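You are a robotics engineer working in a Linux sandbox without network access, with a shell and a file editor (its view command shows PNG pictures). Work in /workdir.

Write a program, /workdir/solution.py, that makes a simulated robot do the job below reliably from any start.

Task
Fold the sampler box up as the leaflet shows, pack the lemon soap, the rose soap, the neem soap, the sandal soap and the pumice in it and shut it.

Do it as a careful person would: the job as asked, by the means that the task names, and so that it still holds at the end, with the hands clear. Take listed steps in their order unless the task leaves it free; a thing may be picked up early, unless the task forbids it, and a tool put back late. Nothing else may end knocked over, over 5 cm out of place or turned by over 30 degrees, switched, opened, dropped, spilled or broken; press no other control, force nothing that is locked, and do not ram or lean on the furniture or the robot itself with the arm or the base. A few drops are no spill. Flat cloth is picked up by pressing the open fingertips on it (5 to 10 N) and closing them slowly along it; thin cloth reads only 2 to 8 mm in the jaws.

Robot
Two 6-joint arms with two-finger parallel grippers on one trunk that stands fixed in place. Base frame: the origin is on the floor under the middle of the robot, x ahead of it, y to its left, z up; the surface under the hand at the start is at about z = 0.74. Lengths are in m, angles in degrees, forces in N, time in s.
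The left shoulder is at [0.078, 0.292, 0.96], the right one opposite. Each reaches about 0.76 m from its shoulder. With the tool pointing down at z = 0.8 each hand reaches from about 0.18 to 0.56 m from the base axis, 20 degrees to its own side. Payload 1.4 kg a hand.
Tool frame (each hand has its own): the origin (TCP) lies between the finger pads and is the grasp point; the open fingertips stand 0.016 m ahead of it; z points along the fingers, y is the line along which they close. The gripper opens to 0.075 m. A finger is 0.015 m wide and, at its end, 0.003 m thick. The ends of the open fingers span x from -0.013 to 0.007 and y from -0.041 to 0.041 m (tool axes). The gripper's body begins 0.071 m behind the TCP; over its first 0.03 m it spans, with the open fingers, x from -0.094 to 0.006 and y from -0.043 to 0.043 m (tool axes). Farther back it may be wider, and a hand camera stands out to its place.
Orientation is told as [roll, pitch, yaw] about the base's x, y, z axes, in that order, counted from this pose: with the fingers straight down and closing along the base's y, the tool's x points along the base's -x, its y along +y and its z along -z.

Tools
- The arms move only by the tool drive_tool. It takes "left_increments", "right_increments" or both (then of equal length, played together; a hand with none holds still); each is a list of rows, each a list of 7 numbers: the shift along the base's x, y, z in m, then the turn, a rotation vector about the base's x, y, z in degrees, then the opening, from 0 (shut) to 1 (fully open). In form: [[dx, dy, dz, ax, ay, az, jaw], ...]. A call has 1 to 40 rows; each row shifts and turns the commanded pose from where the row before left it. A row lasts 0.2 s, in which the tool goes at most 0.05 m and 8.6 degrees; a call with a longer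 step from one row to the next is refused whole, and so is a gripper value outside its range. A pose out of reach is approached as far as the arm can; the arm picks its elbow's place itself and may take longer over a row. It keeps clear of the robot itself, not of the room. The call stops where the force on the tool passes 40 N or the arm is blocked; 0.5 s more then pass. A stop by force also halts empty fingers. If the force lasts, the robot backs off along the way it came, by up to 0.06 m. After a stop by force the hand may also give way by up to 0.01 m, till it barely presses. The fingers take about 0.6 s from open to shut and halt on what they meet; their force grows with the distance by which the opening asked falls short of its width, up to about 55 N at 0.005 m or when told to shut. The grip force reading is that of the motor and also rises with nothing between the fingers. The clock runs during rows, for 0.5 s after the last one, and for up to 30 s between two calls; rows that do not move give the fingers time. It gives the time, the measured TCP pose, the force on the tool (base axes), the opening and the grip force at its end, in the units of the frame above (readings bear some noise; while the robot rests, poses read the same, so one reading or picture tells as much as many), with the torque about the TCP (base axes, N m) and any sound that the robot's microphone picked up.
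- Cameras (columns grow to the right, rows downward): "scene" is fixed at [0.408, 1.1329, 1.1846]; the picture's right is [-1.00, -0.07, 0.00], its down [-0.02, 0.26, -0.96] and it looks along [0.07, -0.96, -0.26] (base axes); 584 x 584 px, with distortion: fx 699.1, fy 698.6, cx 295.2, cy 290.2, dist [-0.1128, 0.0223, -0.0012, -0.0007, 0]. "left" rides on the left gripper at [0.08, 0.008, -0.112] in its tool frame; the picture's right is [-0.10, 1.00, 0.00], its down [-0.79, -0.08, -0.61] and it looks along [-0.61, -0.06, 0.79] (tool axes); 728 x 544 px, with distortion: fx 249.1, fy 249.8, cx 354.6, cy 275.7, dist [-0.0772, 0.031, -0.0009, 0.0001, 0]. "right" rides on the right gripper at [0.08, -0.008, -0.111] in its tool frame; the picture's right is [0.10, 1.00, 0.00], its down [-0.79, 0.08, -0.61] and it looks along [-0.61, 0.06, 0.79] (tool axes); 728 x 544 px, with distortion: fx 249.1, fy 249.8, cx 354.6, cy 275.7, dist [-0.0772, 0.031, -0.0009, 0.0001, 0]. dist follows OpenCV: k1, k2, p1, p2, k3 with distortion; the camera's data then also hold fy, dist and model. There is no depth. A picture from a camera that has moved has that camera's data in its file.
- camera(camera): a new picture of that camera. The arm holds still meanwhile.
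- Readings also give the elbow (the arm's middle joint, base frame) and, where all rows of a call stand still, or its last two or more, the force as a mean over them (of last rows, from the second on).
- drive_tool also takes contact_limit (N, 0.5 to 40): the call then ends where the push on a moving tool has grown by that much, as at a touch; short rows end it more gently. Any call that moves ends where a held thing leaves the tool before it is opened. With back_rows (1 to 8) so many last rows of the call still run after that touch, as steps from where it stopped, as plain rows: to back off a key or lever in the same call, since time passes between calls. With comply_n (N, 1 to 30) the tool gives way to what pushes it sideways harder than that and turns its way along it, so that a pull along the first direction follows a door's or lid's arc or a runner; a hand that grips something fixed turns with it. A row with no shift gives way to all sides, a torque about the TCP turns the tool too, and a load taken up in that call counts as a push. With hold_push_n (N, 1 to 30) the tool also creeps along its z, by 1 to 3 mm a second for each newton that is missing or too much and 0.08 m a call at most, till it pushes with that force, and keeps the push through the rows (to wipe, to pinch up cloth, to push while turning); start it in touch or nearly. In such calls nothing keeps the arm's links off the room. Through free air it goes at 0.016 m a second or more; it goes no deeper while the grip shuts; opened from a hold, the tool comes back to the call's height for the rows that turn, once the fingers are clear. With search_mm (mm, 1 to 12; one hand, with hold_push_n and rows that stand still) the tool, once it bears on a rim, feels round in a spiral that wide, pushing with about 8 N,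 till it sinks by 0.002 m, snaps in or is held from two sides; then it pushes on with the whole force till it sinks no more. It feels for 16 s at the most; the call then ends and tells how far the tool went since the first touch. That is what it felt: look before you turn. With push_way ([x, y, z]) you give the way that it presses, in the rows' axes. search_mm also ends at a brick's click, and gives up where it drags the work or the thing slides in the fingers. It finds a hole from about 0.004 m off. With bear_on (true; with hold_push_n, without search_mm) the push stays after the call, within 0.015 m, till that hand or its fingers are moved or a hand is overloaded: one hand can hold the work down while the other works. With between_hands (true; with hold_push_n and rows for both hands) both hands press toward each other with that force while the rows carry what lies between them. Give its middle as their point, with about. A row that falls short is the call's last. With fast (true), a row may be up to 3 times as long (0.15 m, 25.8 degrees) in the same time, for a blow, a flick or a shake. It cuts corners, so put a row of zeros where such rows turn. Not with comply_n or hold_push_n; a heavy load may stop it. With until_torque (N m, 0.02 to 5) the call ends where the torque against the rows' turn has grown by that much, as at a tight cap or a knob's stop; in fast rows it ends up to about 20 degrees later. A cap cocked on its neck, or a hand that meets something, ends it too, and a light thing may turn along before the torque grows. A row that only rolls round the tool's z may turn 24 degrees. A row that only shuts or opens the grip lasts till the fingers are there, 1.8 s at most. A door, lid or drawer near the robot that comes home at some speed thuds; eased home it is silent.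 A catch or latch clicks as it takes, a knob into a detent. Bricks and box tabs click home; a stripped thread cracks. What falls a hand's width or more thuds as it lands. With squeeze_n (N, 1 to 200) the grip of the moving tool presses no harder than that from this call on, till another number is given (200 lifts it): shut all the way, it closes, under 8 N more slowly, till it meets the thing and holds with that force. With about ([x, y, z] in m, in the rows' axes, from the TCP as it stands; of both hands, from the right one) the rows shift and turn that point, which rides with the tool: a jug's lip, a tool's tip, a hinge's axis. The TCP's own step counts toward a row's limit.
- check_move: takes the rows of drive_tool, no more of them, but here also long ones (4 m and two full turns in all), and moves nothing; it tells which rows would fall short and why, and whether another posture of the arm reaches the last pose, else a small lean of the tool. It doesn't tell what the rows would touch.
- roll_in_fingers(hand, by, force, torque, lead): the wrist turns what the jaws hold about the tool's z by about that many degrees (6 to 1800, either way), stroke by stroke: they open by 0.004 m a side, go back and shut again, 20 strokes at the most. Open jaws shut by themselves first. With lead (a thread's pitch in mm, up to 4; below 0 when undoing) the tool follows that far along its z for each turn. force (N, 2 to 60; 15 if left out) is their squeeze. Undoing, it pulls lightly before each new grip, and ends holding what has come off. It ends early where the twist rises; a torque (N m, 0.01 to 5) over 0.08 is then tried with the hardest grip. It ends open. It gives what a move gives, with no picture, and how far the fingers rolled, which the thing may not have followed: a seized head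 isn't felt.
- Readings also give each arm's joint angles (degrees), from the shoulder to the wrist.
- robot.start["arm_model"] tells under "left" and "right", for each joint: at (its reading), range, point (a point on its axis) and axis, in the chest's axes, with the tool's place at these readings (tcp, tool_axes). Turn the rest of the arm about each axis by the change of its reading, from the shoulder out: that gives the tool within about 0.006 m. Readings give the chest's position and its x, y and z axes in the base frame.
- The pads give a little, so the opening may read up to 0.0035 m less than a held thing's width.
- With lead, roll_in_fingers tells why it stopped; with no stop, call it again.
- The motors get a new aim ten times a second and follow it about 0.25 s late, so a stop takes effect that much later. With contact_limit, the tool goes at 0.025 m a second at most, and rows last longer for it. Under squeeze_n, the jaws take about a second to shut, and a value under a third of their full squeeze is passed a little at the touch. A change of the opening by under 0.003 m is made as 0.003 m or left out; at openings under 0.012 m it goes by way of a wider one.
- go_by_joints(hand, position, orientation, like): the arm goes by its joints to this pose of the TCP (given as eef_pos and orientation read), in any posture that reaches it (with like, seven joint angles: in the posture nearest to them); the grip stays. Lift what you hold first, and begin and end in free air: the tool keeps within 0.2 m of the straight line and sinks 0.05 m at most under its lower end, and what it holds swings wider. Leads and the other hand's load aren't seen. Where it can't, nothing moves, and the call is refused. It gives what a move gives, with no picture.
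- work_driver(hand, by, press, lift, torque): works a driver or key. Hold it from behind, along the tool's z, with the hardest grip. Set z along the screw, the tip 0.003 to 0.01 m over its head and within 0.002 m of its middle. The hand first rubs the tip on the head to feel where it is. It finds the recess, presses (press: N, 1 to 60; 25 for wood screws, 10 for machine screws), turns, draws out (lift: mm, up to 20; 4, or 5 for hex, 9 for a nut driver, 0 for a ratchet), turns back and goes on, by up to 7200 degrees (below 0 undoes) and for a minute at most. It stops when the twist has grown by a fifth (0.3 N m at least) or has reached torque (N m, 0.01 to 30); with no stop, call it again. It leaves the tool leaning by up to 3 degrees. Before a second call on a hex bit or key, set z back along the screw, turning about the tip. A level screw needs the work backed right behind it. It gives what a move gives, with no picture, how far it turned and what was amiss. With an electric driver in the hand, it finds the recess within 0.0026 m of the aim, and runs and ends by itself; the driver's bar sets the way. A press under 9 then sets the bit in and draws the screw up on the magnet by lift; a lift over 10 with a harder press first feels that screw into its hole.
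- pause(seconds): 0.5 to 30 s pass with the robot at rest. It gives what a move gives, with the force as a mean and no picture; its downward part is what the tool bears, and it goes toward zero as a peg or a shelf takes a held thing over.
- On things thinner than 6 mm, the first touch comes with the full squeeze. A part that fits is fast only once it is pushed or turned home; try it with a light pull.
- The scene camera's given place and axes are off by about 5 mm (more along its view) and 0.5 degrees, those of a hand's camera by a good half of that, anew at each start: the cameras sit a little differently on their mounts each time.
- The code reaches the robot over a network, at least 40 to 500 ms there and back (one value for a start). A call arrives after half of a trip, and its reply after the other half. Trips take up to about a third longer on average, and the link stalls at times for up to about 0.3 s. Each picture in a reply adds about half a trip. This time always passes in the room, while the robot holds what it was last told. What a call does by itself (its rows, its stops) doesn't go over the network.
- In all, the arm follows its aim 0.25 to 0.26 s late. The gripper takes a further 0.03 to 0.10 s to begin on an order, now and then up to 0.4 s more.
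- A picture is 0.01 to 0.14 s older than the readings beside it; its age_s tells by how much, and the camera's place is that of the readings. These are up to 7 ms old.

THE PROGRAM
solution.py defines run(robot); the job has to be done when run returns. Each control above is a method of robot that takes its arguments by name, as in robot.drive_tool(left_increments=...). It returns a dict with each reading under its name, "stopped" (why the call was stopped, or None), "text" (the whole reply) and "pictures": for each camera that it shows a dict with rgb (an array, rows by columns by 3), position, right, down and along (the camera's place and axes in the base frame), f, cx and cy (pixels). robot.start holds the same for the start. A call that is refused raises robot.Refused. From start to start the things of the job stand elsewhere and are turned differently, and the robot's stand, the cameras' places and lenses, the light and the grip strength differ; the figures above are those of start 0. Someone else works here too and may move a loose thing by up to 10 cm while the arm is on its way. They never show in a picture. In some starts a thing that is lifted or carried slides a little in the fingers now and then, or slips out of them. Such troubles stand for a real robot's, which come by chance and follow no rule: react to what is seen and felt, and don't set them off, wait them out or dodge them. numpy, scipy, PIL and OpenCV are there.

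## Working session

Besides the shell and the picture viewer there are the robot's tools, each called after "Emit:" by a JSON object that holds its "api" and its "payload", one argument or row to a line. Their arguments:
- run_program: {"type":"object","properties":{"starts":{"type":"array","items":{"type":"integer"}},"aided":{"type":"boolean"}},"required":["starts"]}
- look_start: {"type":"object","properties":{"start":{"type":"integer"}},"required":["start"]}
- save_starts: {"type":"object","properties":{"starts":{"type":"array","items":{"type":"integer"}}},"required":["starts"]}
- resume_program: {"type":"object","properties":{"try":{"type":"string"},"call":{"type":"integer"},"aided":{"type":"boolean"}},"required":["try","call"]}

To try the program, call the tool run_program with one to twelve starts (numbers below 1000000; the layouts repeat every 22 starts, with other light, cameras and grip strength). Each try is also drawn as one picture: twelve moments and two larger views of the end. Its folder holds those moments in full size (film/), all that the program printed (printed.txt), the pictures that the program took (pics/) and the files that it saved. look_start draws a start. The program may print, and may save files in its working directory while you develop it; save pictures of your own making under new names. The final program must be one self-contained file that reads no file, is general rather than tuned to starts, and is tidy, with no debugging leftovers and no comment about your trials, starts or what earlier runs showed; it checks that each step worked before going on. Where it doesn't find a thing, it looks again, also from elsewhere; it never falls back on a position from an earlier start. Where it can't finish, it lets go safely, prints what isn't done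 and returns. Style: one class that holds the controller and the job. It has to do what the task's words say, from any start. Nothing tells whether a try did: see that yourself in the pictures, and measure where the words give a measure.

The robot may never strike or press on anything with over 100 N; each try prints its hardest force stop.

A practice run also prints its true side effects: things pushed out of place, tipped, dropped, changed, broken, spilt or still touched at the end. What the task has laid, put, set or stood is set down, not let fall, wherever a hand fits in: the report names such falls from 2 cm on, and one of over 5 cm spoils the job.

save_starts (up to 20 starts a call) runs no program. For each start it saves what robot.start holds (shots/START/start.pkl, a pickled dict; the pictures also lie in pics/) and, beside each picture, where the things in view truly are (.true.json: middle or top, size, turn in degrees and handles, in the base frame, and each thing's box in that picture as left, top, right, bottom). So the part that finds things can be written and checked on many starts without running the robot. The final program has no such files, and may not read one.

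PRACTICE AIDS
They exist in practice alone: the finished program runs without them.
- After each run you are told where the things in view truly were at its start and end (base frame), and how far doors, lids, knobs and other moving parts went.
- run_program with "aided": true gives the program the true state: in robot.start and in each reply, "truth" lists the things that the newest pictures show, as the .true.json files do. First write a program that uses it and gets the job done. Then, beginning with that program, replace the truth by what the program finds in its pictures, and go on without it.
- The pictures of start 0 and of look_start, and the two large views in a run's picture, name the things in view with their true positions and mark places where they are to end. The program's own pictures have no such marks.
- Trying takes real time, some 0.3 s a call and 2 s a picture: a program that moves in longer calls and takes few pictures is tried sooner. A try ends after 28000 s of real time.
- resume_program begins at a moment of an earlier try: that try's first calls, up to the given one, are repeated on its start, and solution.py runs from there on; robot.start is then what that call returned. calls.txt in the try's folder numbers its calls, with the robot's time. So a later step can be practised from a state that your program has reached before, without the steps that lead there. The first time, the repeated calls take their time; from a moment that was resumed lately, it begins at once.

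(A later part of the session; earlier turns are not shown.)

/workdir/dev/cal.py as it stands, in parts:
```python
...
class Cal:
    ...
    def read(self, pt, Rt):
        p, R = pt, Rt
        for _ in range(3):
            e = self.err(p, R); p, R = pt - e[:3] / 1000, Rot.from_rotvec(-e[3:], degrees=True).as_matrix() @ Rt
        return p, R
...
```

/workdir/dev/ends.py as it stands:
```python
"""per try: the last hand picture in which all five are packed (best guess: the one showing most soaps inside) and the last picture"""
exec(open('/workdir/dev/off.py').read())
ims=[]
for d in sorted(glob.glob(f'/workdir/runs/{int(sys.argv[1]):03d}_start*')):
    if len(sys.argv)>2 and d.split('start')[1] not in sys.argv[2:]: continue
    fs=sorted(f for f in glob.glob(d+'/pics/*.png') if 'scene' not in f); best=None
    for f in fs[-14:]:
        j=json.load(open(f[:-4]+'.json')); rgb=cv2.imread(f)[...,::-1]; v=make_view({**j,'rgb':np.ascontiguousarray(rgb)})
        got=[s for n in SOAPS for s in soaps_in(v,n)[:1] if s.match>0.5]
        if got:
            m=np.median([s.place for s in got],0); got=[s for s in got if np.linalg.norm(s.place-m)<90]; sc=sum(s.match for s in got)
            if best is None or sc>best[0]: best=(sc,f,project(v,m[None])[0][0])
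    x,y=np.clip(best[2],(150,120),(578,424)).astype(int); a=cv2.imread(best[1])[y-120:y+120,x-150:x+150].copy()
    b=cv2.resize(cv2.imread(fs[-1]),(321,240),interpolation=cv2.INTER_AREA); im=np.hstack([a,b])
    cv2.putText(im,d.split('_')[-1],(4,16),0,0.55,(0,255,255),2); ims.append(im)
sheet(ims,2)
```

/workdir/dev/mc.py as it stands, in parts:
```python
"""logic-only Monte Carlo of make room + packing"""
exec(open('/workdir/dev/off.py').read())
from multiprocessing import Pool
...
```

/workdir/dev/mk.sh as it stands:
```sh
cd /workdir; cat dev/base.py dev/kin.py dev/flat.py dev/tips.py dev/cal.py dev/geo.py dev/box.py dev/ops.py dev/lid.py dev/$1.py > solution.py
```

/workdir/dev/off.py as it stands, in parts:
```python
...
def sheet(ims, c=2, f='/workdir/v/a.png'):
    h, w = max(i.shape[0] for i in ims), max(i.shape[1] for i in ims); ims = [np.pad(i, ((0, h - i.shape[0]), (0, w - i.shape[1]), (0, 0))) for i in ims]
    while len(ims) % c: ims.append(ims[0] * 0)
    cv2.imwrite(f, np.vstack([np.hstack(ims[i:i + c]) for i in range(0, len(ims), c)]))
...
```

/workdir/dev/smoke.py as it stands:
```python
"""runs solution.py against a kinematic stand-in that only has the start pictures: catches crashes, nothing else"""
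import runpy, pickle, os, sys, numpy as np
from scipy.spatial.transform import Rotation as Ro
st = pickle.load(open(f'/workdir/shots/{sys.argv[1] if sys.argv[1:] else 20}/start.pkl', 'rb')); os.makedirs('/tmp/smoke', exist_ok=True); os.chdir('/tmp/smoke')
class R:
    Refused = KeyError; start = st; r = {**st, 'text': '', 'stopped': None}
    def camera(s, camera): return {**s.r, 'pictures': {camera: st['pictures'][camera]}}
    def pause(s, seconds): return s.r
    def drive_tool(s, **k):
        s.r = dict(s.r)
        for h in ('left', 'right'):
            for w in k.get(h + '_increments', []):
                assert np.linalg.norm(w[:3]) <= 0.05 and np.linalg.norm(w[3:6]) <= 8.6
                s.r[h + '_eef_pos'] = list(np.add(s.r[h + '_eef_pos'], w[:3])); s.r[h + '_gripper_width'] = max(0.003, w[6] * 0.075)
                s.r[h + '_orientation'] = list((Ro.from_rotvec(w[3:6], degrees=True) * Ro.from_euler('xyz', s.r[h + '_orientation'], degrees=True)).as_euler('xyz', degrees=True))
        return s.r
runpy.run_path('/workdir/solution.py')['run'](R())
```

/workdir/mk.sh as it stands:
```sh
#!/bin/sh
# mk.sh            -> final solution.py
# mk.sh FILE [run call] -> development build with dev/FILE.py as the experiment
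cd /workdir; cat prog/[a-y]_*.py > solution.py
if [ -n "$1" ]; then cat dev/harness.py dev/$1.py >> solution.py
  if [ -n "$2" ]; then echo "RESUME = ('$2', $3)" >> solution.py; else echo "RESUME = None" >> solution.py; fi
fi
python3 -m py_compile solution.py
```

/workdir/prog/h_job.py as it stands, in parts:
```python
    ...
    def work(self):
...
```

```bash
cd /workdir; cat prog/g_lid.py; cut -c1-150 runs/121_start174/calls.txt | sed -n '255,300p'; ls runs/121_start174/pics/*.png | tail -45 | xargs -n1 basename | tr '\n' ' '
```

```text
    # ------------------------------------------------------------ the lid

    def lid(self):
        """The lid's crease and axes, in the box's axes, as they are estimated."""
        k = FOLDS.index('lid')
        R, origin = [a[k] for a in panel_frames(self.state)]
        return self.axes.T @ (origin + R @ PANELS[k].crease - self.origin), self.axes.T @ R

    def wing_in(self, s):
        return self.folded(('wing', s), 88)

    def lid_down(self, least):
        return self.sure('back') and self.folded('lid', least - self.angle('back'))

    def expect_lid(self, back, lid, sigma, tipped=0):
        """The tray and the lid have been put this way."""
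        self.state[:3] = self.origin + self.axes @ (FRONT_EDGE - Ry(-tipped) @ FRONT_EDGE)
        self.doubt(4, 2, 1.5)
        self.state[2], self.state[4] = (FRONT_EDGE - Ry(-tipped) @ FRONT_EDGE)[2], -tipped
        self.expect('back', back, sigma)
        self.expect('lid', lid, sigma)

    def take_lid(self, s):
        """Tips the tray so that this hand can pinch the lid, and stands the lid upright."""
        back, lid = self.angle('back'), self.angle('lid')
        by_flap, tipped = self.angle('wing', s) > 15, np.clip(90 - back - lid, 0, 45)
        tipping = self.grip_side(-s, 'lid', 0, 17)
        self.move({-s: [tipping(a, 3) for a in np.linspace(0, tipped, 5)]})
        self.expect_lid(back, lid, 3, tipped)

        def grip(frame, jaw=0, out=0, **more):
            if by_flap:
                return flap_grip(s, frame, self.angle('flap'), jaw, out)
            return wing_grip(s, frame, 0, jaw, out - 32, 52, 55, **more)

        self.approach(s, grip(self.lid(), 60, 85, upright_by=20, under=10))
        self.move({s: [grip(self.lid(), 60, upright_by=20, under=10)]})
        back, lid, tipped = self.angle('back'), self.angle('lid'), -self.state[4]
        pinched, raised = max(back, 20 - lid), max(back, 48 - lid)
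        self.expect('back', raised - 10, 22)
        self.expect('lid', lid + 10, 12)
        if pinched > back:
            self.move({s: [grip(lid_frame((back + pinched) / 2, lid, tipped), 25, upright_by=10)]})
        self.pinch(s, grip(lid_frame(pinched, lid, tipped)))
        self.move({s: [grip(lid_frame(b, lid, tipped)) for b in np.linspace(pinched, raised, 4)]}, step=12)
        self.unpinch(-s)
        self.travel(-s, Way(vec(-20, -s * 200, 150), sideways(-s, 45, -10), 45))
        # While the back wall leans over the tray, its own crease bends rather than the lid's.
        creasing = (min(90, 114 - tipped), 10, tipped), (90, 10, min(24, tipped)), (90, 10, 0), (90, 32, 0)
        path = [(raised, lid, tipped), *([(62, 28, 0)] if by_flap else creasing)]
        self.move({s: [grip(lid_frame(*row)) for leg in zip(path, path[1:]) for row in np.linspace(*leg, 4)[1:]]})
        if not by_flap:
            self.pause(3)
            self.move({s: [grip(lid_frame(80, 32)), grip(lid_frame(62, 28))]}, step=15)
        self.expect_lid(59, 30, 3)

    def fold_wing(self, s):
        """Turns a wing in between the fingers, then presses it flat to the lid and lets it spring back to upright."""
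        start = self.angle('wing', s)
        if start < 45:
            self.approach(s, wing_grip(s, self.lid(), start, 45, 60))
            frame = self.lid()
            self.expect(('wing', s), 60, 25)
            self.move({s: [wing_grip(s, frame, start, 45)]})
            self.pinch(s, wing_grip(s, frame, start))
            self.move({s: [wing_grip(s, frame, a) for a in np.linspace(start, 105, 9)]})
            self.pause(3)
            self.move({s: [wing_grip(s, frame, 85), wing_grip(s, frame, 62)]}, swing=4)
            self.move({s: [wing_grip(s, frame, *row) for row in ((62, 30), (62, 30), (62, 30, 45), (30, 30, 70))]})
            self.expect_lid(self.angle('back'), self.angle('lid'), 3)

        def finger(v, n, jaw, force=(0, 0)):
            R = Ry(90) @ sideways(s, 60)
            return on(frame, Way(vec(62, s * v, n), R, jaw, vec(-5, np.sign(R[2, 1]) * jaw / 2, 16),
                                 vec(0, s * force[0], force[1])))

        def face(a, jaw=55, force=0, over=0):
            c, n = cs(a)
            return finger(77 + 28 * c + 1.5 * n, 28 * n + (over - 1.5) * c, jaw, (-force * n, force * c))

        frame = self.lid()
        self.approach(s, finger(135, 22, 55))
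        frame = self.lid()
        self.expect(('wing', s), 101, 20)
        self.move({s: [finger(99, 22, 55)]})
        self.move({s: [face(62, 55, 2, 6), face(75, 55, 2, 8), face(90, 55, 2), face(105, 55, 3), face(120, 50, 3),
                       finger(55, 22, 42, (-3, 0)), finger(49, 19, 35, (-2, 0))]}, step=6)
        self.move({s: [finger(49, 13, 21), finger(49, 4, 0)]}, step=4, squeeze_n=200)
        self.pause(4)
        pressed = 4 < self.width(s) < 11
        self.move({s: [finger(52, 11, 16), finger(57, 17, 31), face(125, 45)]}, step=4)
        self.move({s: [face(a, 50) for a in (115, 105, 95, 85)]}, step=3)
        self.move({s: [finger(100, 28, 55), finger(140, 28, 55)]})
        self.expect(('wing', s), *((101, 3) if pressed else (60, 20)))
        self.expect_lid(self.angle('back'), self.angle('lid'), 3)
        self.look(s)

    def hand_over(self, s):
        """This hand takes the lid by its flap, and the other lets go."""
        self.approach(s, flap_grip(s, self.lid(), 0, 40, 65))
        frame = self.lid()
        self.move({s: [flap_grip(s, frame, 0, 40)]})
        self.pinch(s, flap_grip(s, frame))
        self.move({-s: [wing_grip(-s, frame, 0, jaw, out, 52, 55) for jaw, out in ((30, -32), (30, -32), (30, 55))]})
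        self.expect_lid(self.angle('back'), self.angle('lid'), 3)

    def fold_flap(self, s):
        """Turns the flap in between the fingers while the other hand backs the lid, and lets the lid lean back."""
        def frame(t):
            return lid_frame(back + (38 - back) * t, lid + (22 - lid) * t)

        def backing(t, force=0, up=34, v=55, off=1.5):
            R = Ry(90) @ sideways(-s, 57)
            return on(frame(t), Way(vec(up, -s * v, -off), R, 55, vec(-5, -np.sign(R[2, 1]) * 27.5, 16), force * EZ))

        back, lid, start = self.angle('back'), self.angle('lid'), self.angle('flap')
        self.travel(-s, backing(0, 0, 45, 135, 8))
        self.move({-s: [backing(0, 0, 40, 110, 8), backing(0, off=8)]})
        self.expect('flap', 57, 20)
        steps = np.linspace(0, 1, 9)[1:]
        self.move({s: [flap_grip(s, frame(t), start + (104 - start) * t) for t in steps],
                   -s: [backing(t, 1.2) for t in steps]})
        self.pause(3)
        self.move({s: [flap_grip(s, frame(1), 85), flap_grip(s, frame(1), 64)], -s: [backing(1)]}, swing=4)
        self.move({s: [flap_grip(s, frame(1), 64, 30, out) for out in (0, 0, 60)]})
        self.move({-s: [backing(1, off=8), backing(1, 0, 55, 135, 8)]})
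        self.expect_lid(38, 20, 6)

    def fold_lid(self):
        """Stands the back wall up, then folds the wings and the flap in; one hand holds the lid all the while."""
        near, far = -self.far, self.far
        if self.wing_in(near):
            self.take_lid(near)
        else:
            self.take_lid(far)
            self.repeat(lambda: self.wing_in(near), lambda: self.fold_wing(near))
            self.hand_over(near)
        self.repeat(lambda: self.wing_in(far), lambda: self.fold_wing(far))
        self.fold_flap(near)
        for s in SIDES:
            self.expect(('wing', s), 100, 7)
        self.inspect(far)

    def shut_lid(self):
        """One hand brings the lid over by its flap and steers that inside; the other holds the lid, then the box."""
        s, tips = self.far, finger_points(0, length=0)

        def pushing(R, place, normal, force, off):
            lead = foremost(tips @ R.T, normal) * (1, 0, 1)
            return Way(place - (1.5 + off) * normal - lead, R, 0, TIP, force * normal)

        def on_flap(back, lid, flap, force=0, off=0):
            crease, L = lid_frame(back, lid)
            F, r = L @ Ry(-flap), np.interp(back + lid, (60, 110), (27, 17))
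            return pushing(sideways(s, 45, -12), crease + L @ (119.2, s * 12, 0) + r * F[:, 0], F[:, 2], force, off)

        def on_lid(back, lid, force=0, off=0):
            crease, L = lid_frame(back, lid)
            return pushing(sideways(-s, 58, -3), crease + L @ (92, -s * 50, 0), L[:, 2], force, off)

        def fork(lid, flap, inward=0, down=0, up=0, front=None):
            crease, L = lid_frame(89, lid)
            rear = crease + L @ (78, 0, -1.5)
            front = crease + L @ (119.2 * EX + Ry(-flap) @ (27, 0, -1.5)) if front is None else vec(front, 0, 55)
            span = rear - front
            R = sideways(s, 45, -math.degrees(math.atan2(span[2], span[0])))
            return Way((front + rear) / 2 + (0, s * 25, up), R, min(75, np.linalg.norm(span)), vec(4, 0, 16),
                       (inward, 0, -down))

        def stop(u, z=38, force=0):
            return Way(vec(u, s * 15, z), sideways(-s, 42, 18), 0, TIP, (-force, 0, 0))

        def angles():
            return vec(self.angle('back'), self.angle('lid'), self.angle('flap'))

        self.park(-s)
        self.approach(s, shifted(on_flap(*angles(), off=12), 0, s * 100, 20))
        end = np.maximum(angles() + (0, 0, 8), (74, 42, 0))
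        self.move({s: [on_flap(*angles(), off=10)]})
        rows = np.linspace(angles(), end, 9)
        self.move({s: [on_flap(*row, min(1, 0.35 * i)) for i, row in enumerate(rows)]}, step=12)
        self.expect_lid(*end[:2], 10)
        self.expect('flap', end[2], 4)
        self.approach(-s, shifted(on_lid(*end[:2], off=12), 20, -s * 100, 0))
        back, lid, flap = angles()
        if back + lid < 100:
            raise RuntimeError('the lid has slipped from the finger')
        # A stiff lid crease is bent from above, by the flap: a push on the lid would slide the box.
        if back - lid > 50:
            self.servo({s: [on_flap(*row, flap, 1.5) for row in np.linspace((back, lid), (89, 55), 6)[1:]]}, step=8)
            back, lid = 89, 55
        taken = min(back + 3, 89), lid + 4
        self.move({-s: [on_lid(back, lid, off=30), on_lid(back, lid, off=12), on_lid(back, lid, 0.3)]}, step=20)
        self.move({-s: [on_lid(*taken, 1)], s: [on_flap(back, lid, flap, off=14)]}, step=5)
        self.servo({-s: [on_lid(*row, 1.2) for row in np.linspace(taken, (89, 61), 4)]}, step=8)
        self.expect_lid(88, 60, 10)
        self.expect('flap', end[2] - 8, 4)
        self.approach(s, fork(63, 56, up=35))
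        if angles()[:2].sum() < 135:
            raise RuntimeError('the lid has slipped from the finger')
        self.move({s: [fork(63, 56, up=8)]})
        self.move({s: [fork(63, 56, -0.5, 1)]}, step=4)
        self.move({-s: [on_lid(89, 61, off=12), stop(100, 85), stop(88)]})
        self.move({-s: [stop(72, force=0.5)]}, step=6)
        self.expect('lid', 88, 18)
        self.expect('back', 88, 10)
        self.expect('flap', 85, 15)
        self.servo({s: [fork(63, 68, 0.2, 1), fork(64, 80, 1, 1), fork(64, 96, 2, 1), fork(65, 112, 3.2, 1)],
                    -s: [stop(71, force=force) for force in (0.8, 1.4, 2.3, 3.3)]}, step=4)
        self.move({s: [fork(69, 112, 3.2, 1.5), fork(73, 110, 3.2, 1.5), fork(78, 0, 3.2, 3, front=-52)],
                   -s: [stop(71, force=3.3)]}, step=3)
        self.move({s: [fork(80, 0, 1.5, 3.5, front=-58), fork(82, 0, 0, 3.5, front=-63)],
                   -s: [stop(71, force=1.5)]}, step=1.5)
        self.move({s: [fork(86, 0, 0, 3, front=-69), fork(90, 0, 0, 4, front=-73)]}, step=3)
        self.pause(4)
        self.move({-s: [stop(74), stop(90)]}, step=5)
        self.move({s: [fork(90, 0, front=-74), fork(90, 0, up=15, front=-74)]}, step=3)
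        self.rise(s, 70)
        self.rise(-s, 90)
        self.doubt(5, 3)
        self.inspect(s)

255 548.6 s camera
256 550.1 s drive_tool
257 551.2 s drive_tool
258 553.0 s drive_tool
259 554.6 s drive_tool
260 558.0 s drive_tool
261 558.2 s camera
262 560.0 s drive_tool
263 564.6 s drive_tool
264 564.9 s camera
265 566.4 s drive_tool
266 567.5 s drive_tool
267 568.4 s drive_tool
268 570.9 s drive_tool
269 572.0 s drive_tool
270 574.4 s drive_tool
271 574.6 s camera
272 576.1 s drive_tool
273 577.5 s drive_tool
274 579.0 s drive_tool
275 580.5 s drive_tool
276 585.5 s drive_tool
277 590.4 s drive_tool
278 594.2 s pause
279 596.1 s drive_tool
280 598.0 s drive_tool
281 598.2 s camera
282 600.9 s drive_tool
283 602.4 s drive_tool
284 604.8 s drive_tool
285 607.6 s drive_tool
286 607.8 s camera
287 611.5 s drive_tool
288 614.5 s drive_tool
289 614.7 s camera
290 616.3 s drive_tool
291 617.6 s drive_tool
292 619.1 s drive_tool
293 620.7 s drive_tool
294 624.3 s drive_tool
295 625.2 s drive_tool
296 625.4 s camera
297 626.7 s drive_tool
298 631.7 s drive_tool
299 631.9 s camera
300 633.4 s drive_tool
071_left.png 094_left.png 098_left.png 103_right.png 123_right.png 126_right.png 132_left.png 147_left.png 150_left.png 156_right.png 171_right.png 174_right.png 180_left.png 193_left.png 196_left.png 202_right.png 215_right.png 218_right.png 230_left.png 234_right.png 241_left.png 255_right.png 266_left.png 270_right.png 278_left.png 290_right.png 295_right.png 298_right.png 305_right.png 308_right.png 315_left.png 326_right.png 331_right.png 334_right.png 342_right.png 345_right.png 352_left.png 363_right.png 368_right.png 371_right.png 378_right.png 381_right.png 388_left.png 399_right.png 404_right.png 
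```

```bash
cd /workdir && python3 dev/ends.py 121
```

```text
(no output)
```

View /workdir/v/a.png

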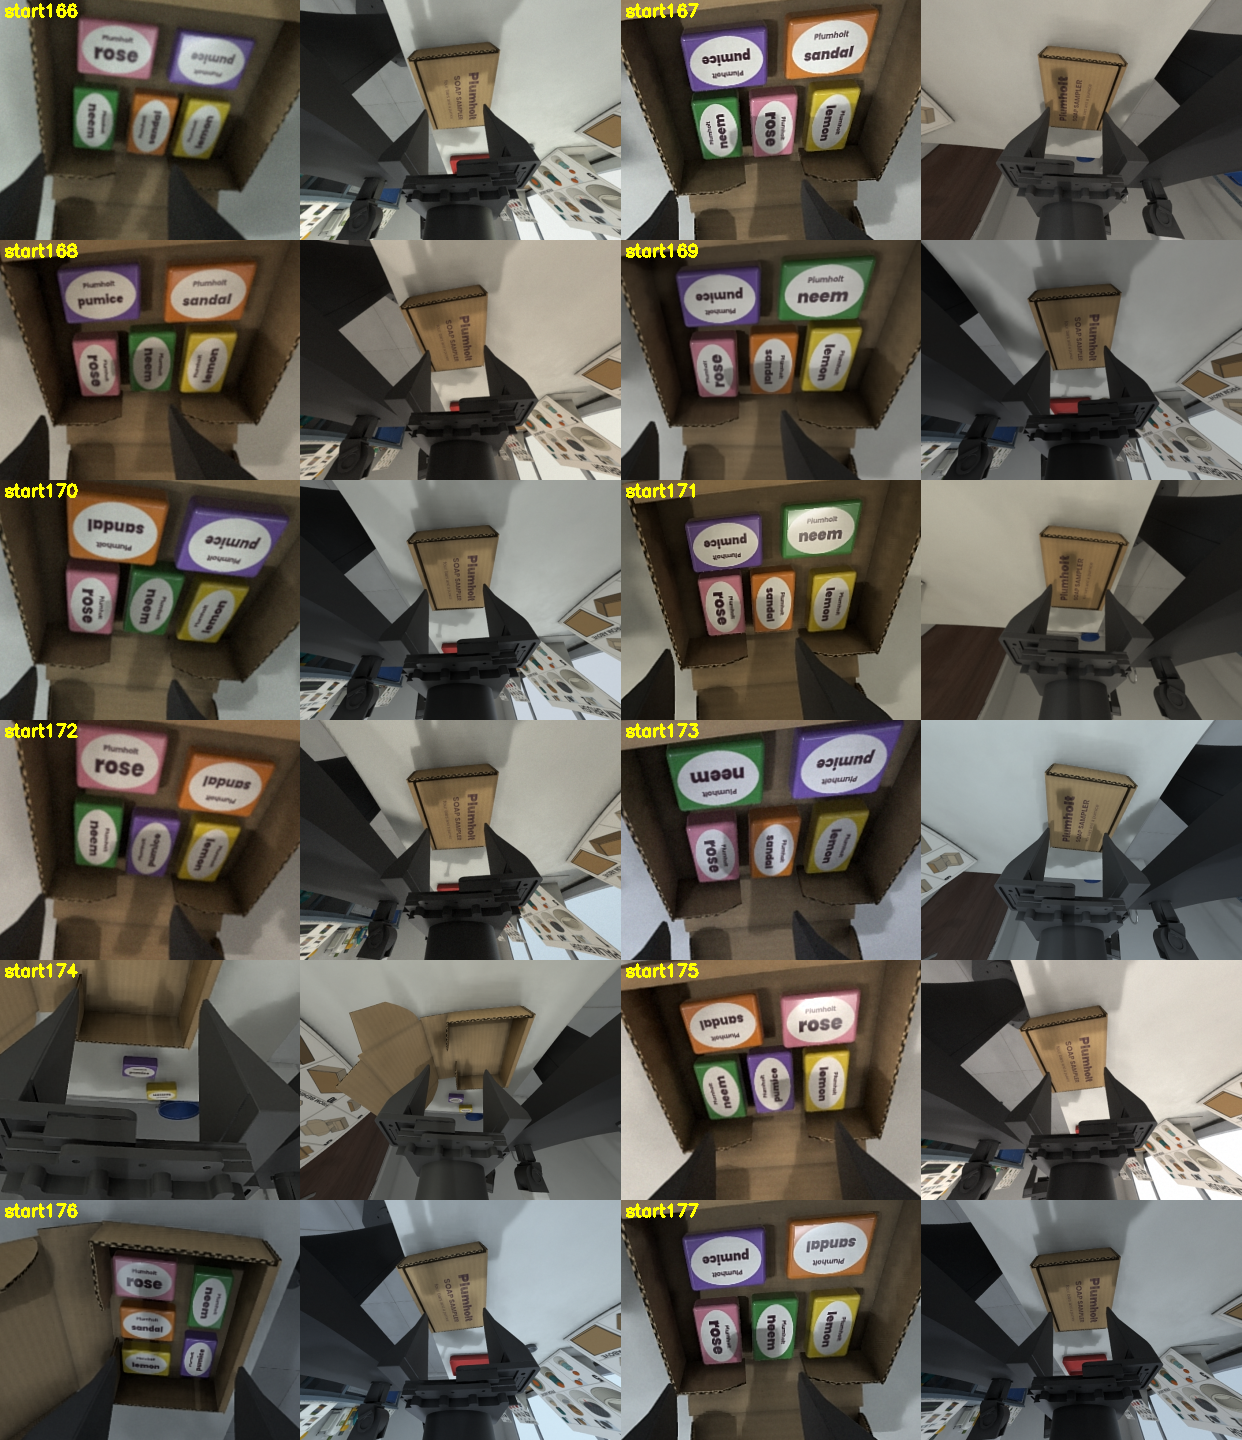

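```bash
cd /workdir && python3 - <<'E'
exec(open('/workdir/dev/off.py').read())
ims=[]
for n in '255_right 266_left 270_right 278_left 290_right 295_right 298_right 305_right 308_right 315_left 326_right 331_right'.split():
    im=cv2.resize(cv2.imread(f'runs/121_start174/pics/{n}.png'),None,fx=0.66,fy=0.66,interpolation=cv2.INTER_AREA); cv2.putText(im,n,(5,20),0,0.7,(0,255,255),2); ims.append(im)
sheet(ims,3)
E
```

```text
(no output)
```

View /workdir/v/a.png

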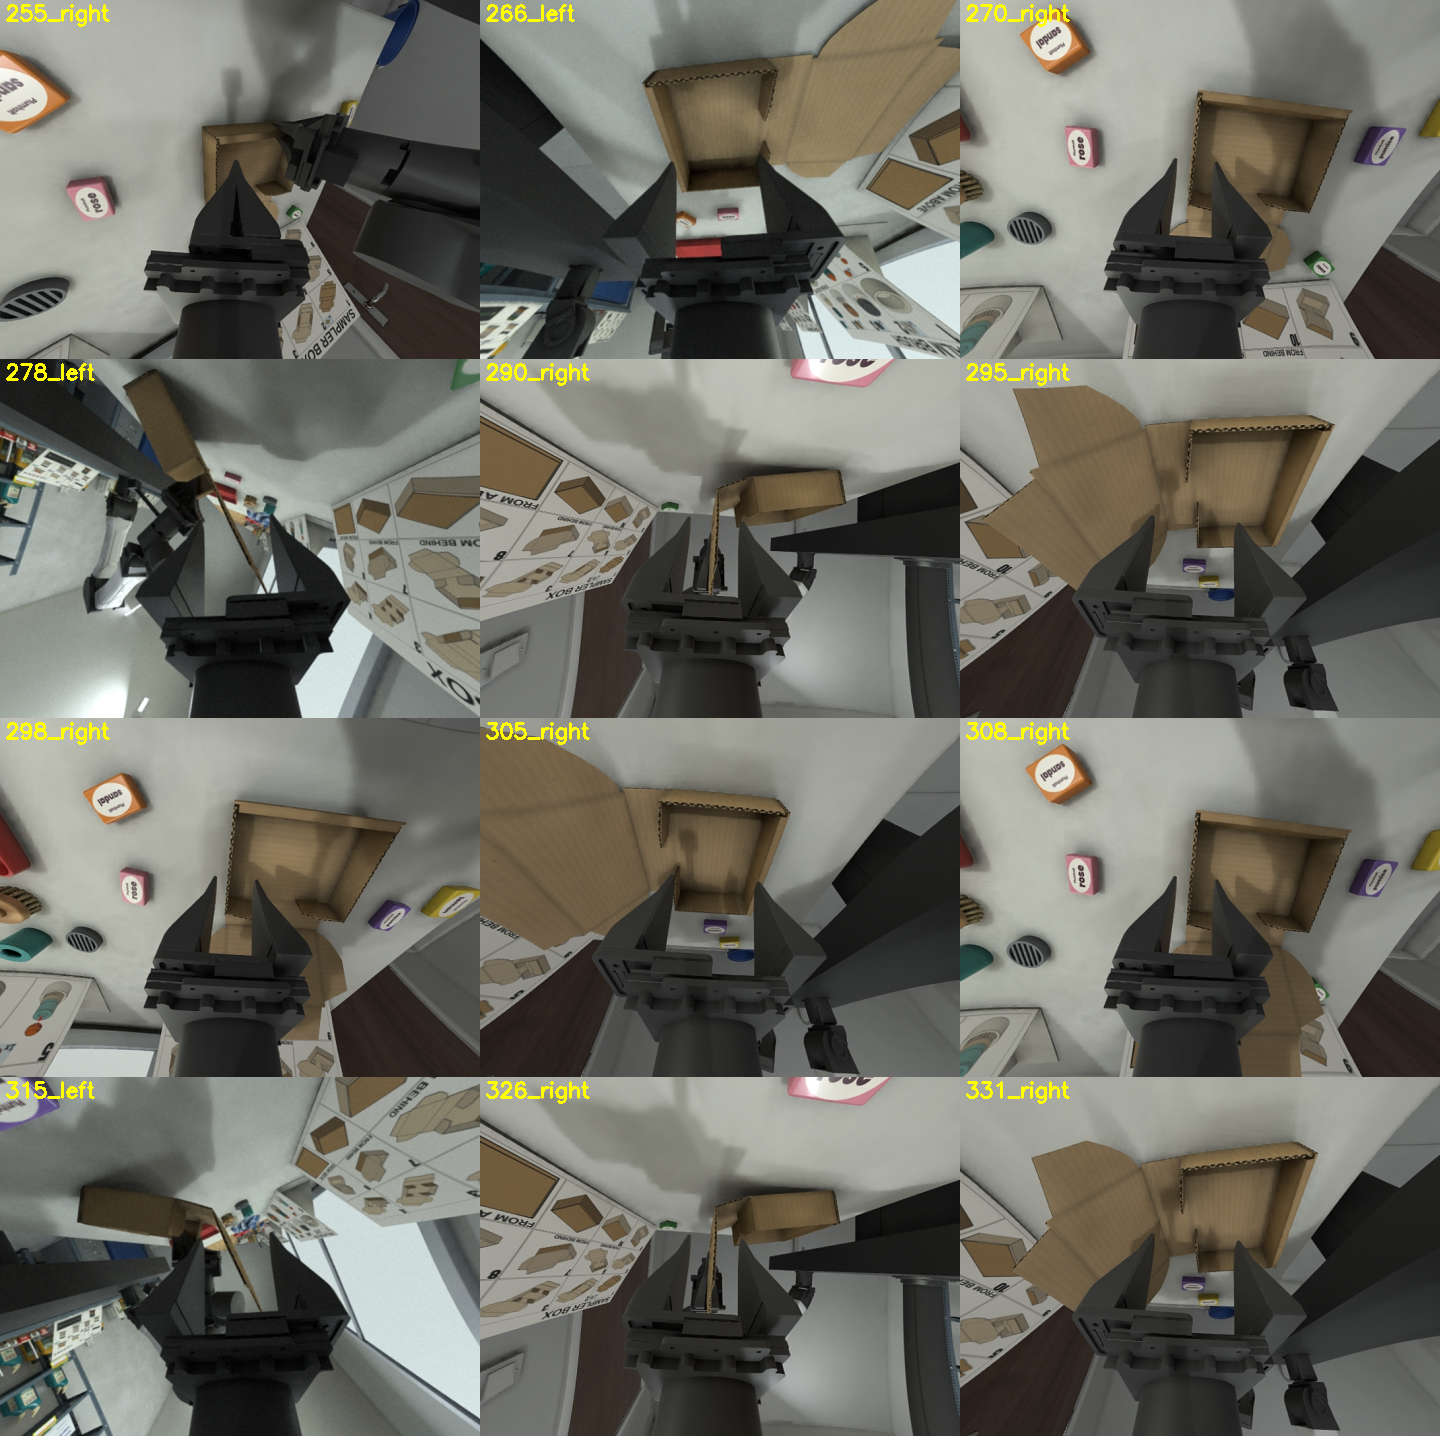

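```bash
cd /workdir && cat prog/f_tray.py | sed -n '/def pinch/,/def raise_side/p;/def grip_side/,/def lock_front/p' | awk '!s[$0]++ || length($0)<2' | head -150; cat > dev/x12.py <<'E'
def experiment(D):
    D.work()
experiment.stop = 'pack'
experiment.tries = 2
E
sh mk.sh x12 && python3 dev/smoke.py | tail -1 | cut -c1-50
```

```text
    def grip_side(self, s, stage, u, pitch):
        """Takes the box by a side wall to its place for a stage. Gives the hand's way for tipping it forward."""
        way = side_grip(s, u, pitch)
        self.park(-s)
        self.approach(s, side_grip(s, u, pitch, 62))
        self.move({s: [way]})
        self.pinch(s, way)
        self.state[:2], self.state[5] = (self.stage_x(stage, self.work_y), self.work_y), 0
        self.doubt(2, 1)
        self.reframe()
        self.move({s: [way._replace(jaw=0)]}, step=12, swing=4)
        return lambda a, down: on((FRONT_EDGE - Ry(-a) @ FRONT_EDGE, Ry(-a)), way)._replace(jaw=0, push=-down * EZ)

    def fetch_tray(self):
        """Takes the tray back by a side wall if it has been pushed far off its place."""
        def ease(how):
            s, pitch = how
            return min(5, *(self.ease(s, side_grip(s, 0, pitch, z), lid) for z in (0, 62))) + 0.01 * s * off[1]

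        if not all(self.angle('side', s) > 55 for s in SIDES):
            return
        off = np.r_[self.origin[:2] - (self.stage_x('lid', self.work_y), self.work_y), wrap(self.state[5])]
        if (np.abs(off) > (45, 40, 14)).any():
            lid = [solid for solid, on_lid in zip(box_solids(self.state), CARRIED[:, FOLDS.index('lid')]) if on_lid]
            s, pitch = max(product(SIDES, (5, -10, -25, -40)), key=ease)
            if ease((s, pitch)) > 0:
                self.grip_side(s, 'lid', 0, pitch)
                self.unpinch(s)
                self.doubt(6, 3)
                self.inspect(s)

    def pinch(self, s, way):
        self.move({s: [way._replace(jaw=0)]}, squeeze_n=200)
        if not 1.2 < self.width(s) < 6:
            raise RuntimeError('the fingers missed the card')


    def unpinch(self, s, jaw=32):
        """Opens the fingers where they are and draws them back."""
        goal = Goal(*self.read_pose(s), jaw)
        self.move({s: [goal, goal, goal._replace(p=goal.p - 55 * goal.R[:, 2])]}, squeeze_n=200)


    def crease_front(self):
        """Tips the tray over the front crease, so that the front wall comes back with it and stands off the table."""
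        s = -self.far
        tipping = self.grip_side(s, 'front', 0, 17)
        self.expect('front', 24, 12)
        self.move({s: [tipping(a, 5) for a in range(5, 46, 5)]}, step=8)
        self.pause(4)
        self.move({s: [tipping(a, 3) for a in range(40, -1, -5)] + [tipping(0, 10)]}, step=8)
        self.unpinch(s)
        self.doubt(8, 3, 1.5)
        self.inspect(-s)


    def roll_front(self, s):
        """Raises the front wall and rolls its top and the inner wall over the ears, in between the fingers."""
        def outside(a, b, c, r):
            ways = [vec(-cs(t)[0], 0, cs(t)[1]) for t in (a, a + b, a + b + c, a + b + c - 90)]
            return vec(-64.5, s * 42, 1.5) + vec(49.1, 6.6, r, 1.5) @ ways, -ways[3]


        def finger(place, jaw=0, push=None, pitch=0):
            return Way(place, sideways(s, 23, pitch), abs(jaw), vec(3, s * jaw / 2, 16), push)


        def lifting(a, force=2.5):
            place, inward = outside(a, 0, 0, 45.8)
            place = np.maximum(place - (4.7, 0, 13), (-999, -999, 2))
            return finger(place, 0, force * inward, -np.clip((a - 30) / 2, 0, 10))


        def backing(a, jaw=74):
            place, inward = outside(a, 0, 0, np.interp(a, (50, 90), (-22, -16)))
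            return finger(place, -jaw, 4 * inward, -28)


        def rolling(b, c, pitch, jaw=None, force=4, a=90):
            place, inward = outside(a, max(b, 0.75 * bend), max(c, 0.25 * bend), 33)
            place = place - 2.5 * EX * (b + c < 85)
            return finger(place, (place[0] + 67.5) / cs(pitch)[0] if jaw is None else jaw, force * inward, pitch)


        front, bend = min(self.angle('front'), 55), min(100, self.angle('top') + self.angle('inner'))
        angles, curled = (front - 7, *np.linspace(front, 60, 4), 70, 80), bend > 62
        if curled:
            path = [backing(a) for a in (front - 22, *angles, 90)] + [backing(90, 44)]
        else:
            path = [lifting(a) if bend < 20 else rolling(0, 5, -20, 0, 2, a) for a in angles]
            path.append(rolling(0, 0, -20, 0, 3))
        self.approach(s, backed(path[0], 75) if curled else shifted(path[0], -4, 0, 110 - path[0].place[2]))
        for fold, angle, sigma in (('front', 55, 20), ('top', 45, 20), ('inner', 35, 28)):
            self.expect(fold, angle, sigma)
        self.move({s: [shifted(path[0])]})
        self.move({s: path[1:]}, step=6)
        rows = (15, 5, -24, 0), (28, 9, -28, 30), (40, 12, -28, 62), (55, 17, -28, 62), (65, 20, -28), (80, 25, -22)
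        self.move({s: [rolling(*row) for row in rows[5 * curled:]]}, step=4, swing=4)
        self.move({s: [rolling(85, 40, -12, None, 5), rolling(85, 55, 0, None, 0)]}, step=4, swing=4)


    def lock_front(self):
        """One hand pinches the inner wall to the front wall, and the other presses it down till its tabs click home."""
        def jaws(u, z, jaw, down=0):
            return Way(vec(u, s * 42, z), sideways(s, 23), jaw, vec(3, 0, 16), (0, 0, -down))

        s = self.far
        top = Way(vec(-60, -s * 58, 53), upright(-s * 29, 5), 0, vec(-2, -s * 2.5, 16))
        tipping = self.grip_side(-s, 'front', 11, 12)
        self.move({-s: [tipping(0, 15)]}, step=8)
        self.roll_front(s)
        self.move({s: [jaws(-54, 20, 31), jaws(-54, 11, 31)]}, step=6)
        self.clicks = 0
        for squeeze in (15, 30, 200):
            self.move({s: [jaws(-58, 11, 0)]}, squeeze_n=squeeze)
        # Tabs that stick on the base are freed by a lift.
        for lift in (2, 6, 10):
            if self.width(s) > 12.5:
                self.move({s: [jaws(-58, 14, 0, -lift)]}, step=2)
        if not 6.5 < self.width(s) < 12.5:
            raise RuntimeError('the inner wall has not come down')
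        self.move({s: [jaws(-60, 10, 0, 8)]}, step=2)
        for fold, angle, sigma in (('front', 90, 1), ('top', 72, 4), ('inner', 108, 4)):
        self.unpinch(-s)
        self.approach(-s, backed(top, 60))
        self.move({-s: [backed(top, 20), shifted(top, z=6)]}, step=15)
        pushes = (10, 0, 200), (18, 0, 8), (18, 12.5, 200), (27, 0, 8), (27, 12.5, 200), (10, 0, 15)
        for force, jaw, squeeze in pushes:
            if self.clicks < 2:
                self.move({-s: [top._replace(push=-force * EZ)]}, step=2)
                self.move({s: [jaws(-60, 10, jaw, 5)]}, squeeze_n=squeeze)
        self.locked = self.clicks > 0
        for fold, home in (('front', 90), ('top', 81), ('inner', 99)):
            self.expect(fold, *((home, 1.5) if self.locked else (60, 18)))
        for fold in [fold for fold in FOLDS if self.locked and fold[0] in ('side', 'ear')]:
            self.expect(fold, 90, 1.5)
        self.move({-s: [top, backed(top, 80)], s: [jaws(-60, 10, 0)]}, squeeze_n=200)
        self.move({s: [jaws(-60, 10, 30), jaws(-60, 10, 30), jaws(-60, 90, 30)]})
        self.doubt(5, 2)
        self.inspect(s)
Not done: make room; fold the left side up; fold t
```

Emit:
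{"api": "run_program", "payload": {
  "starts": [174],
  "aided": true
}}

```text
start 174: the program ran to its end; ended at 678 s after 320 calls; force stops 0; side effects: none; picture: runs/122_start174/film.png
truly, at the start (base frame, m): sampler box middle [0.349, -0.086, 0.741], turned -91.0 degrees; lemon soap middle [0.315, 0.197, 0.749], turned 10.0 degrees; sampler box inside top [0.35, -0.086, 0.743], turned -91.0 degrees; rose soap middle [0.394, -0.285, 0.749], turned 177.0 degrees; neem soap middle [0.589, 0.128, 0.749], turned 51.0 degrees; sandal soap middle [0.283, -0.295, 0.749], turned -59.0 degrees; pumice middle [0.36, 0.101, 0.749], turned -167.0 degrees; sampler box right side middle [0.347, -0.192, 0.741], turned to -0.0 degrees (shut 90.0, open 0.0); sampler box left side middle [0.35, 0.021, 0.741], turned to -0.0 degrees (shut 90.0, open 0.0); sampler box right back ear middle [0.436, -0.193, 0.741], turned to 0.0 degrees (shut 90.0, open 0.0); sampler box left front ear middle [0.26, 0.022, 0.741], turned to -0.0 degrees (shut 90.0, open 0.0); sampler box right front ear middle [0.257, -0.19, 0.741], turned to -0.0 degrees (shut 90.0, open 0.0); sampler box back wall middle [0.438, -0.087, 0.741], turned to -0.0 degrees (shut 90.0, open 0.0); sampler box front wall middle [0.259, -0.084, 0.741], turned to -0.0 degrees (shut 90.0, open 0.0); sampler box left back ear middle [0.439, 0.019, 0.741], turned to 0.0 degrees (shut 90.0, open 0.0); sampler box wall top middle [0.232, -0.084, 0.741], turned to -0.0 degrees (shut 90.0, open 0.0)
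truly, at the end (base frame, m): sampler box middle [0.364, -0.064, 0.741], turned -92.0 degrees; lemon soap middle [0.315, 0.197, 0.749], turned 10.0 degrees; sampler box inside top [0.366, -0.064, 0.743], turned -92.0 degrees; rose soap middle [0.394, -0.285, 0.749], turned 177.0 degrees; neem soap middle [0.589, 0.128, 0.749], turned 51.0 degrees; sandal soap middle [0.283, -0.295, 0.749], turned -59.0 degrees; pumice middle [0.368, 0.126, 0.749], turned 180.0 degrees; sampler box wall top middle [0.303, -0.062, 0.791], turned to 87.4 degrees (shut 90.0, open 0.0); sampler box right side middle [0.361, -0.145, 0.766], turned to 90.1 degrees (shut 90.0, open 0.0); sampler box right back ear middle [0.424, -0.12, 0.766], turned to 88.6 degrees (shut 90.0, open 0.0); sampler box inner wall middle [0.306, -0.062, 0.767], turned to 91.8 degrees (shut 90.0, open 0.0); sampler box front wall middle [0.299, -0.062, 0.766], turned to 89.4 degrees (shut 90.0, open 0.0); sampler box right lid wing middle [0.481, -0.142, 0.837], turned to 100.8 degrees (shut 90.0, open 0.0); sampler box back wall middle [0.447, -0.067, 0.758], turned to 43.1 degrees (shut 90.0, open 0.0); sampler box lid middle [0.497, -0.069, 0.825], turned to 14.0 degrees (shut 90.0, open 0.0); sampler box left back ear middle [0.428, -0.013, 0.766], turned to 88.8 degrees (shut 90.0, open 0.0)
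truly, parts that move: sampler box right side turns from 90 (shut) to 0 (open) degrees: -0 at the start, -0 to 156.4 on the way, 90.1 at the end; sampler box left side turns from 90 (shut) to 0 (open) degrees: -0 at the start, -0 to 155.2 on the way, 90.9 at the end; sampler box right back ear turns from 90 (shut) to 0 (open) degrees: 0 at the start, -59.6 to 153 on the way, 88.6 at the end; sampler box left front ear turns from 90 (shut) to 0 (open) degrees: -0 at the start, -60.5 to 152.2 on the way, 89.6 at the end; sampler box right front ear turns from 90 (shut) to 0 (open) degrees: -0 at the start, -64.5 to 159.5 on the way, 89.6 at the end; sampler box back wall turns from 90 (shut) to 0 (open) degrees: -0 at the start, -1.2 to 90.5 on the way, 43.1 at the end; sampler box front wall turns from 90 (shut) to 0 (open) degrees: -0 at the start, -0 to 90 on the way, 89.4 at the end; sampler box left back ear turns from 90 (shut) to 0 (open) degrees: 0 at the start, -57.6 to 153.6 on the way, 88.8 at the end
Trouble while trying to fold the lid: the box is not to be seen
```

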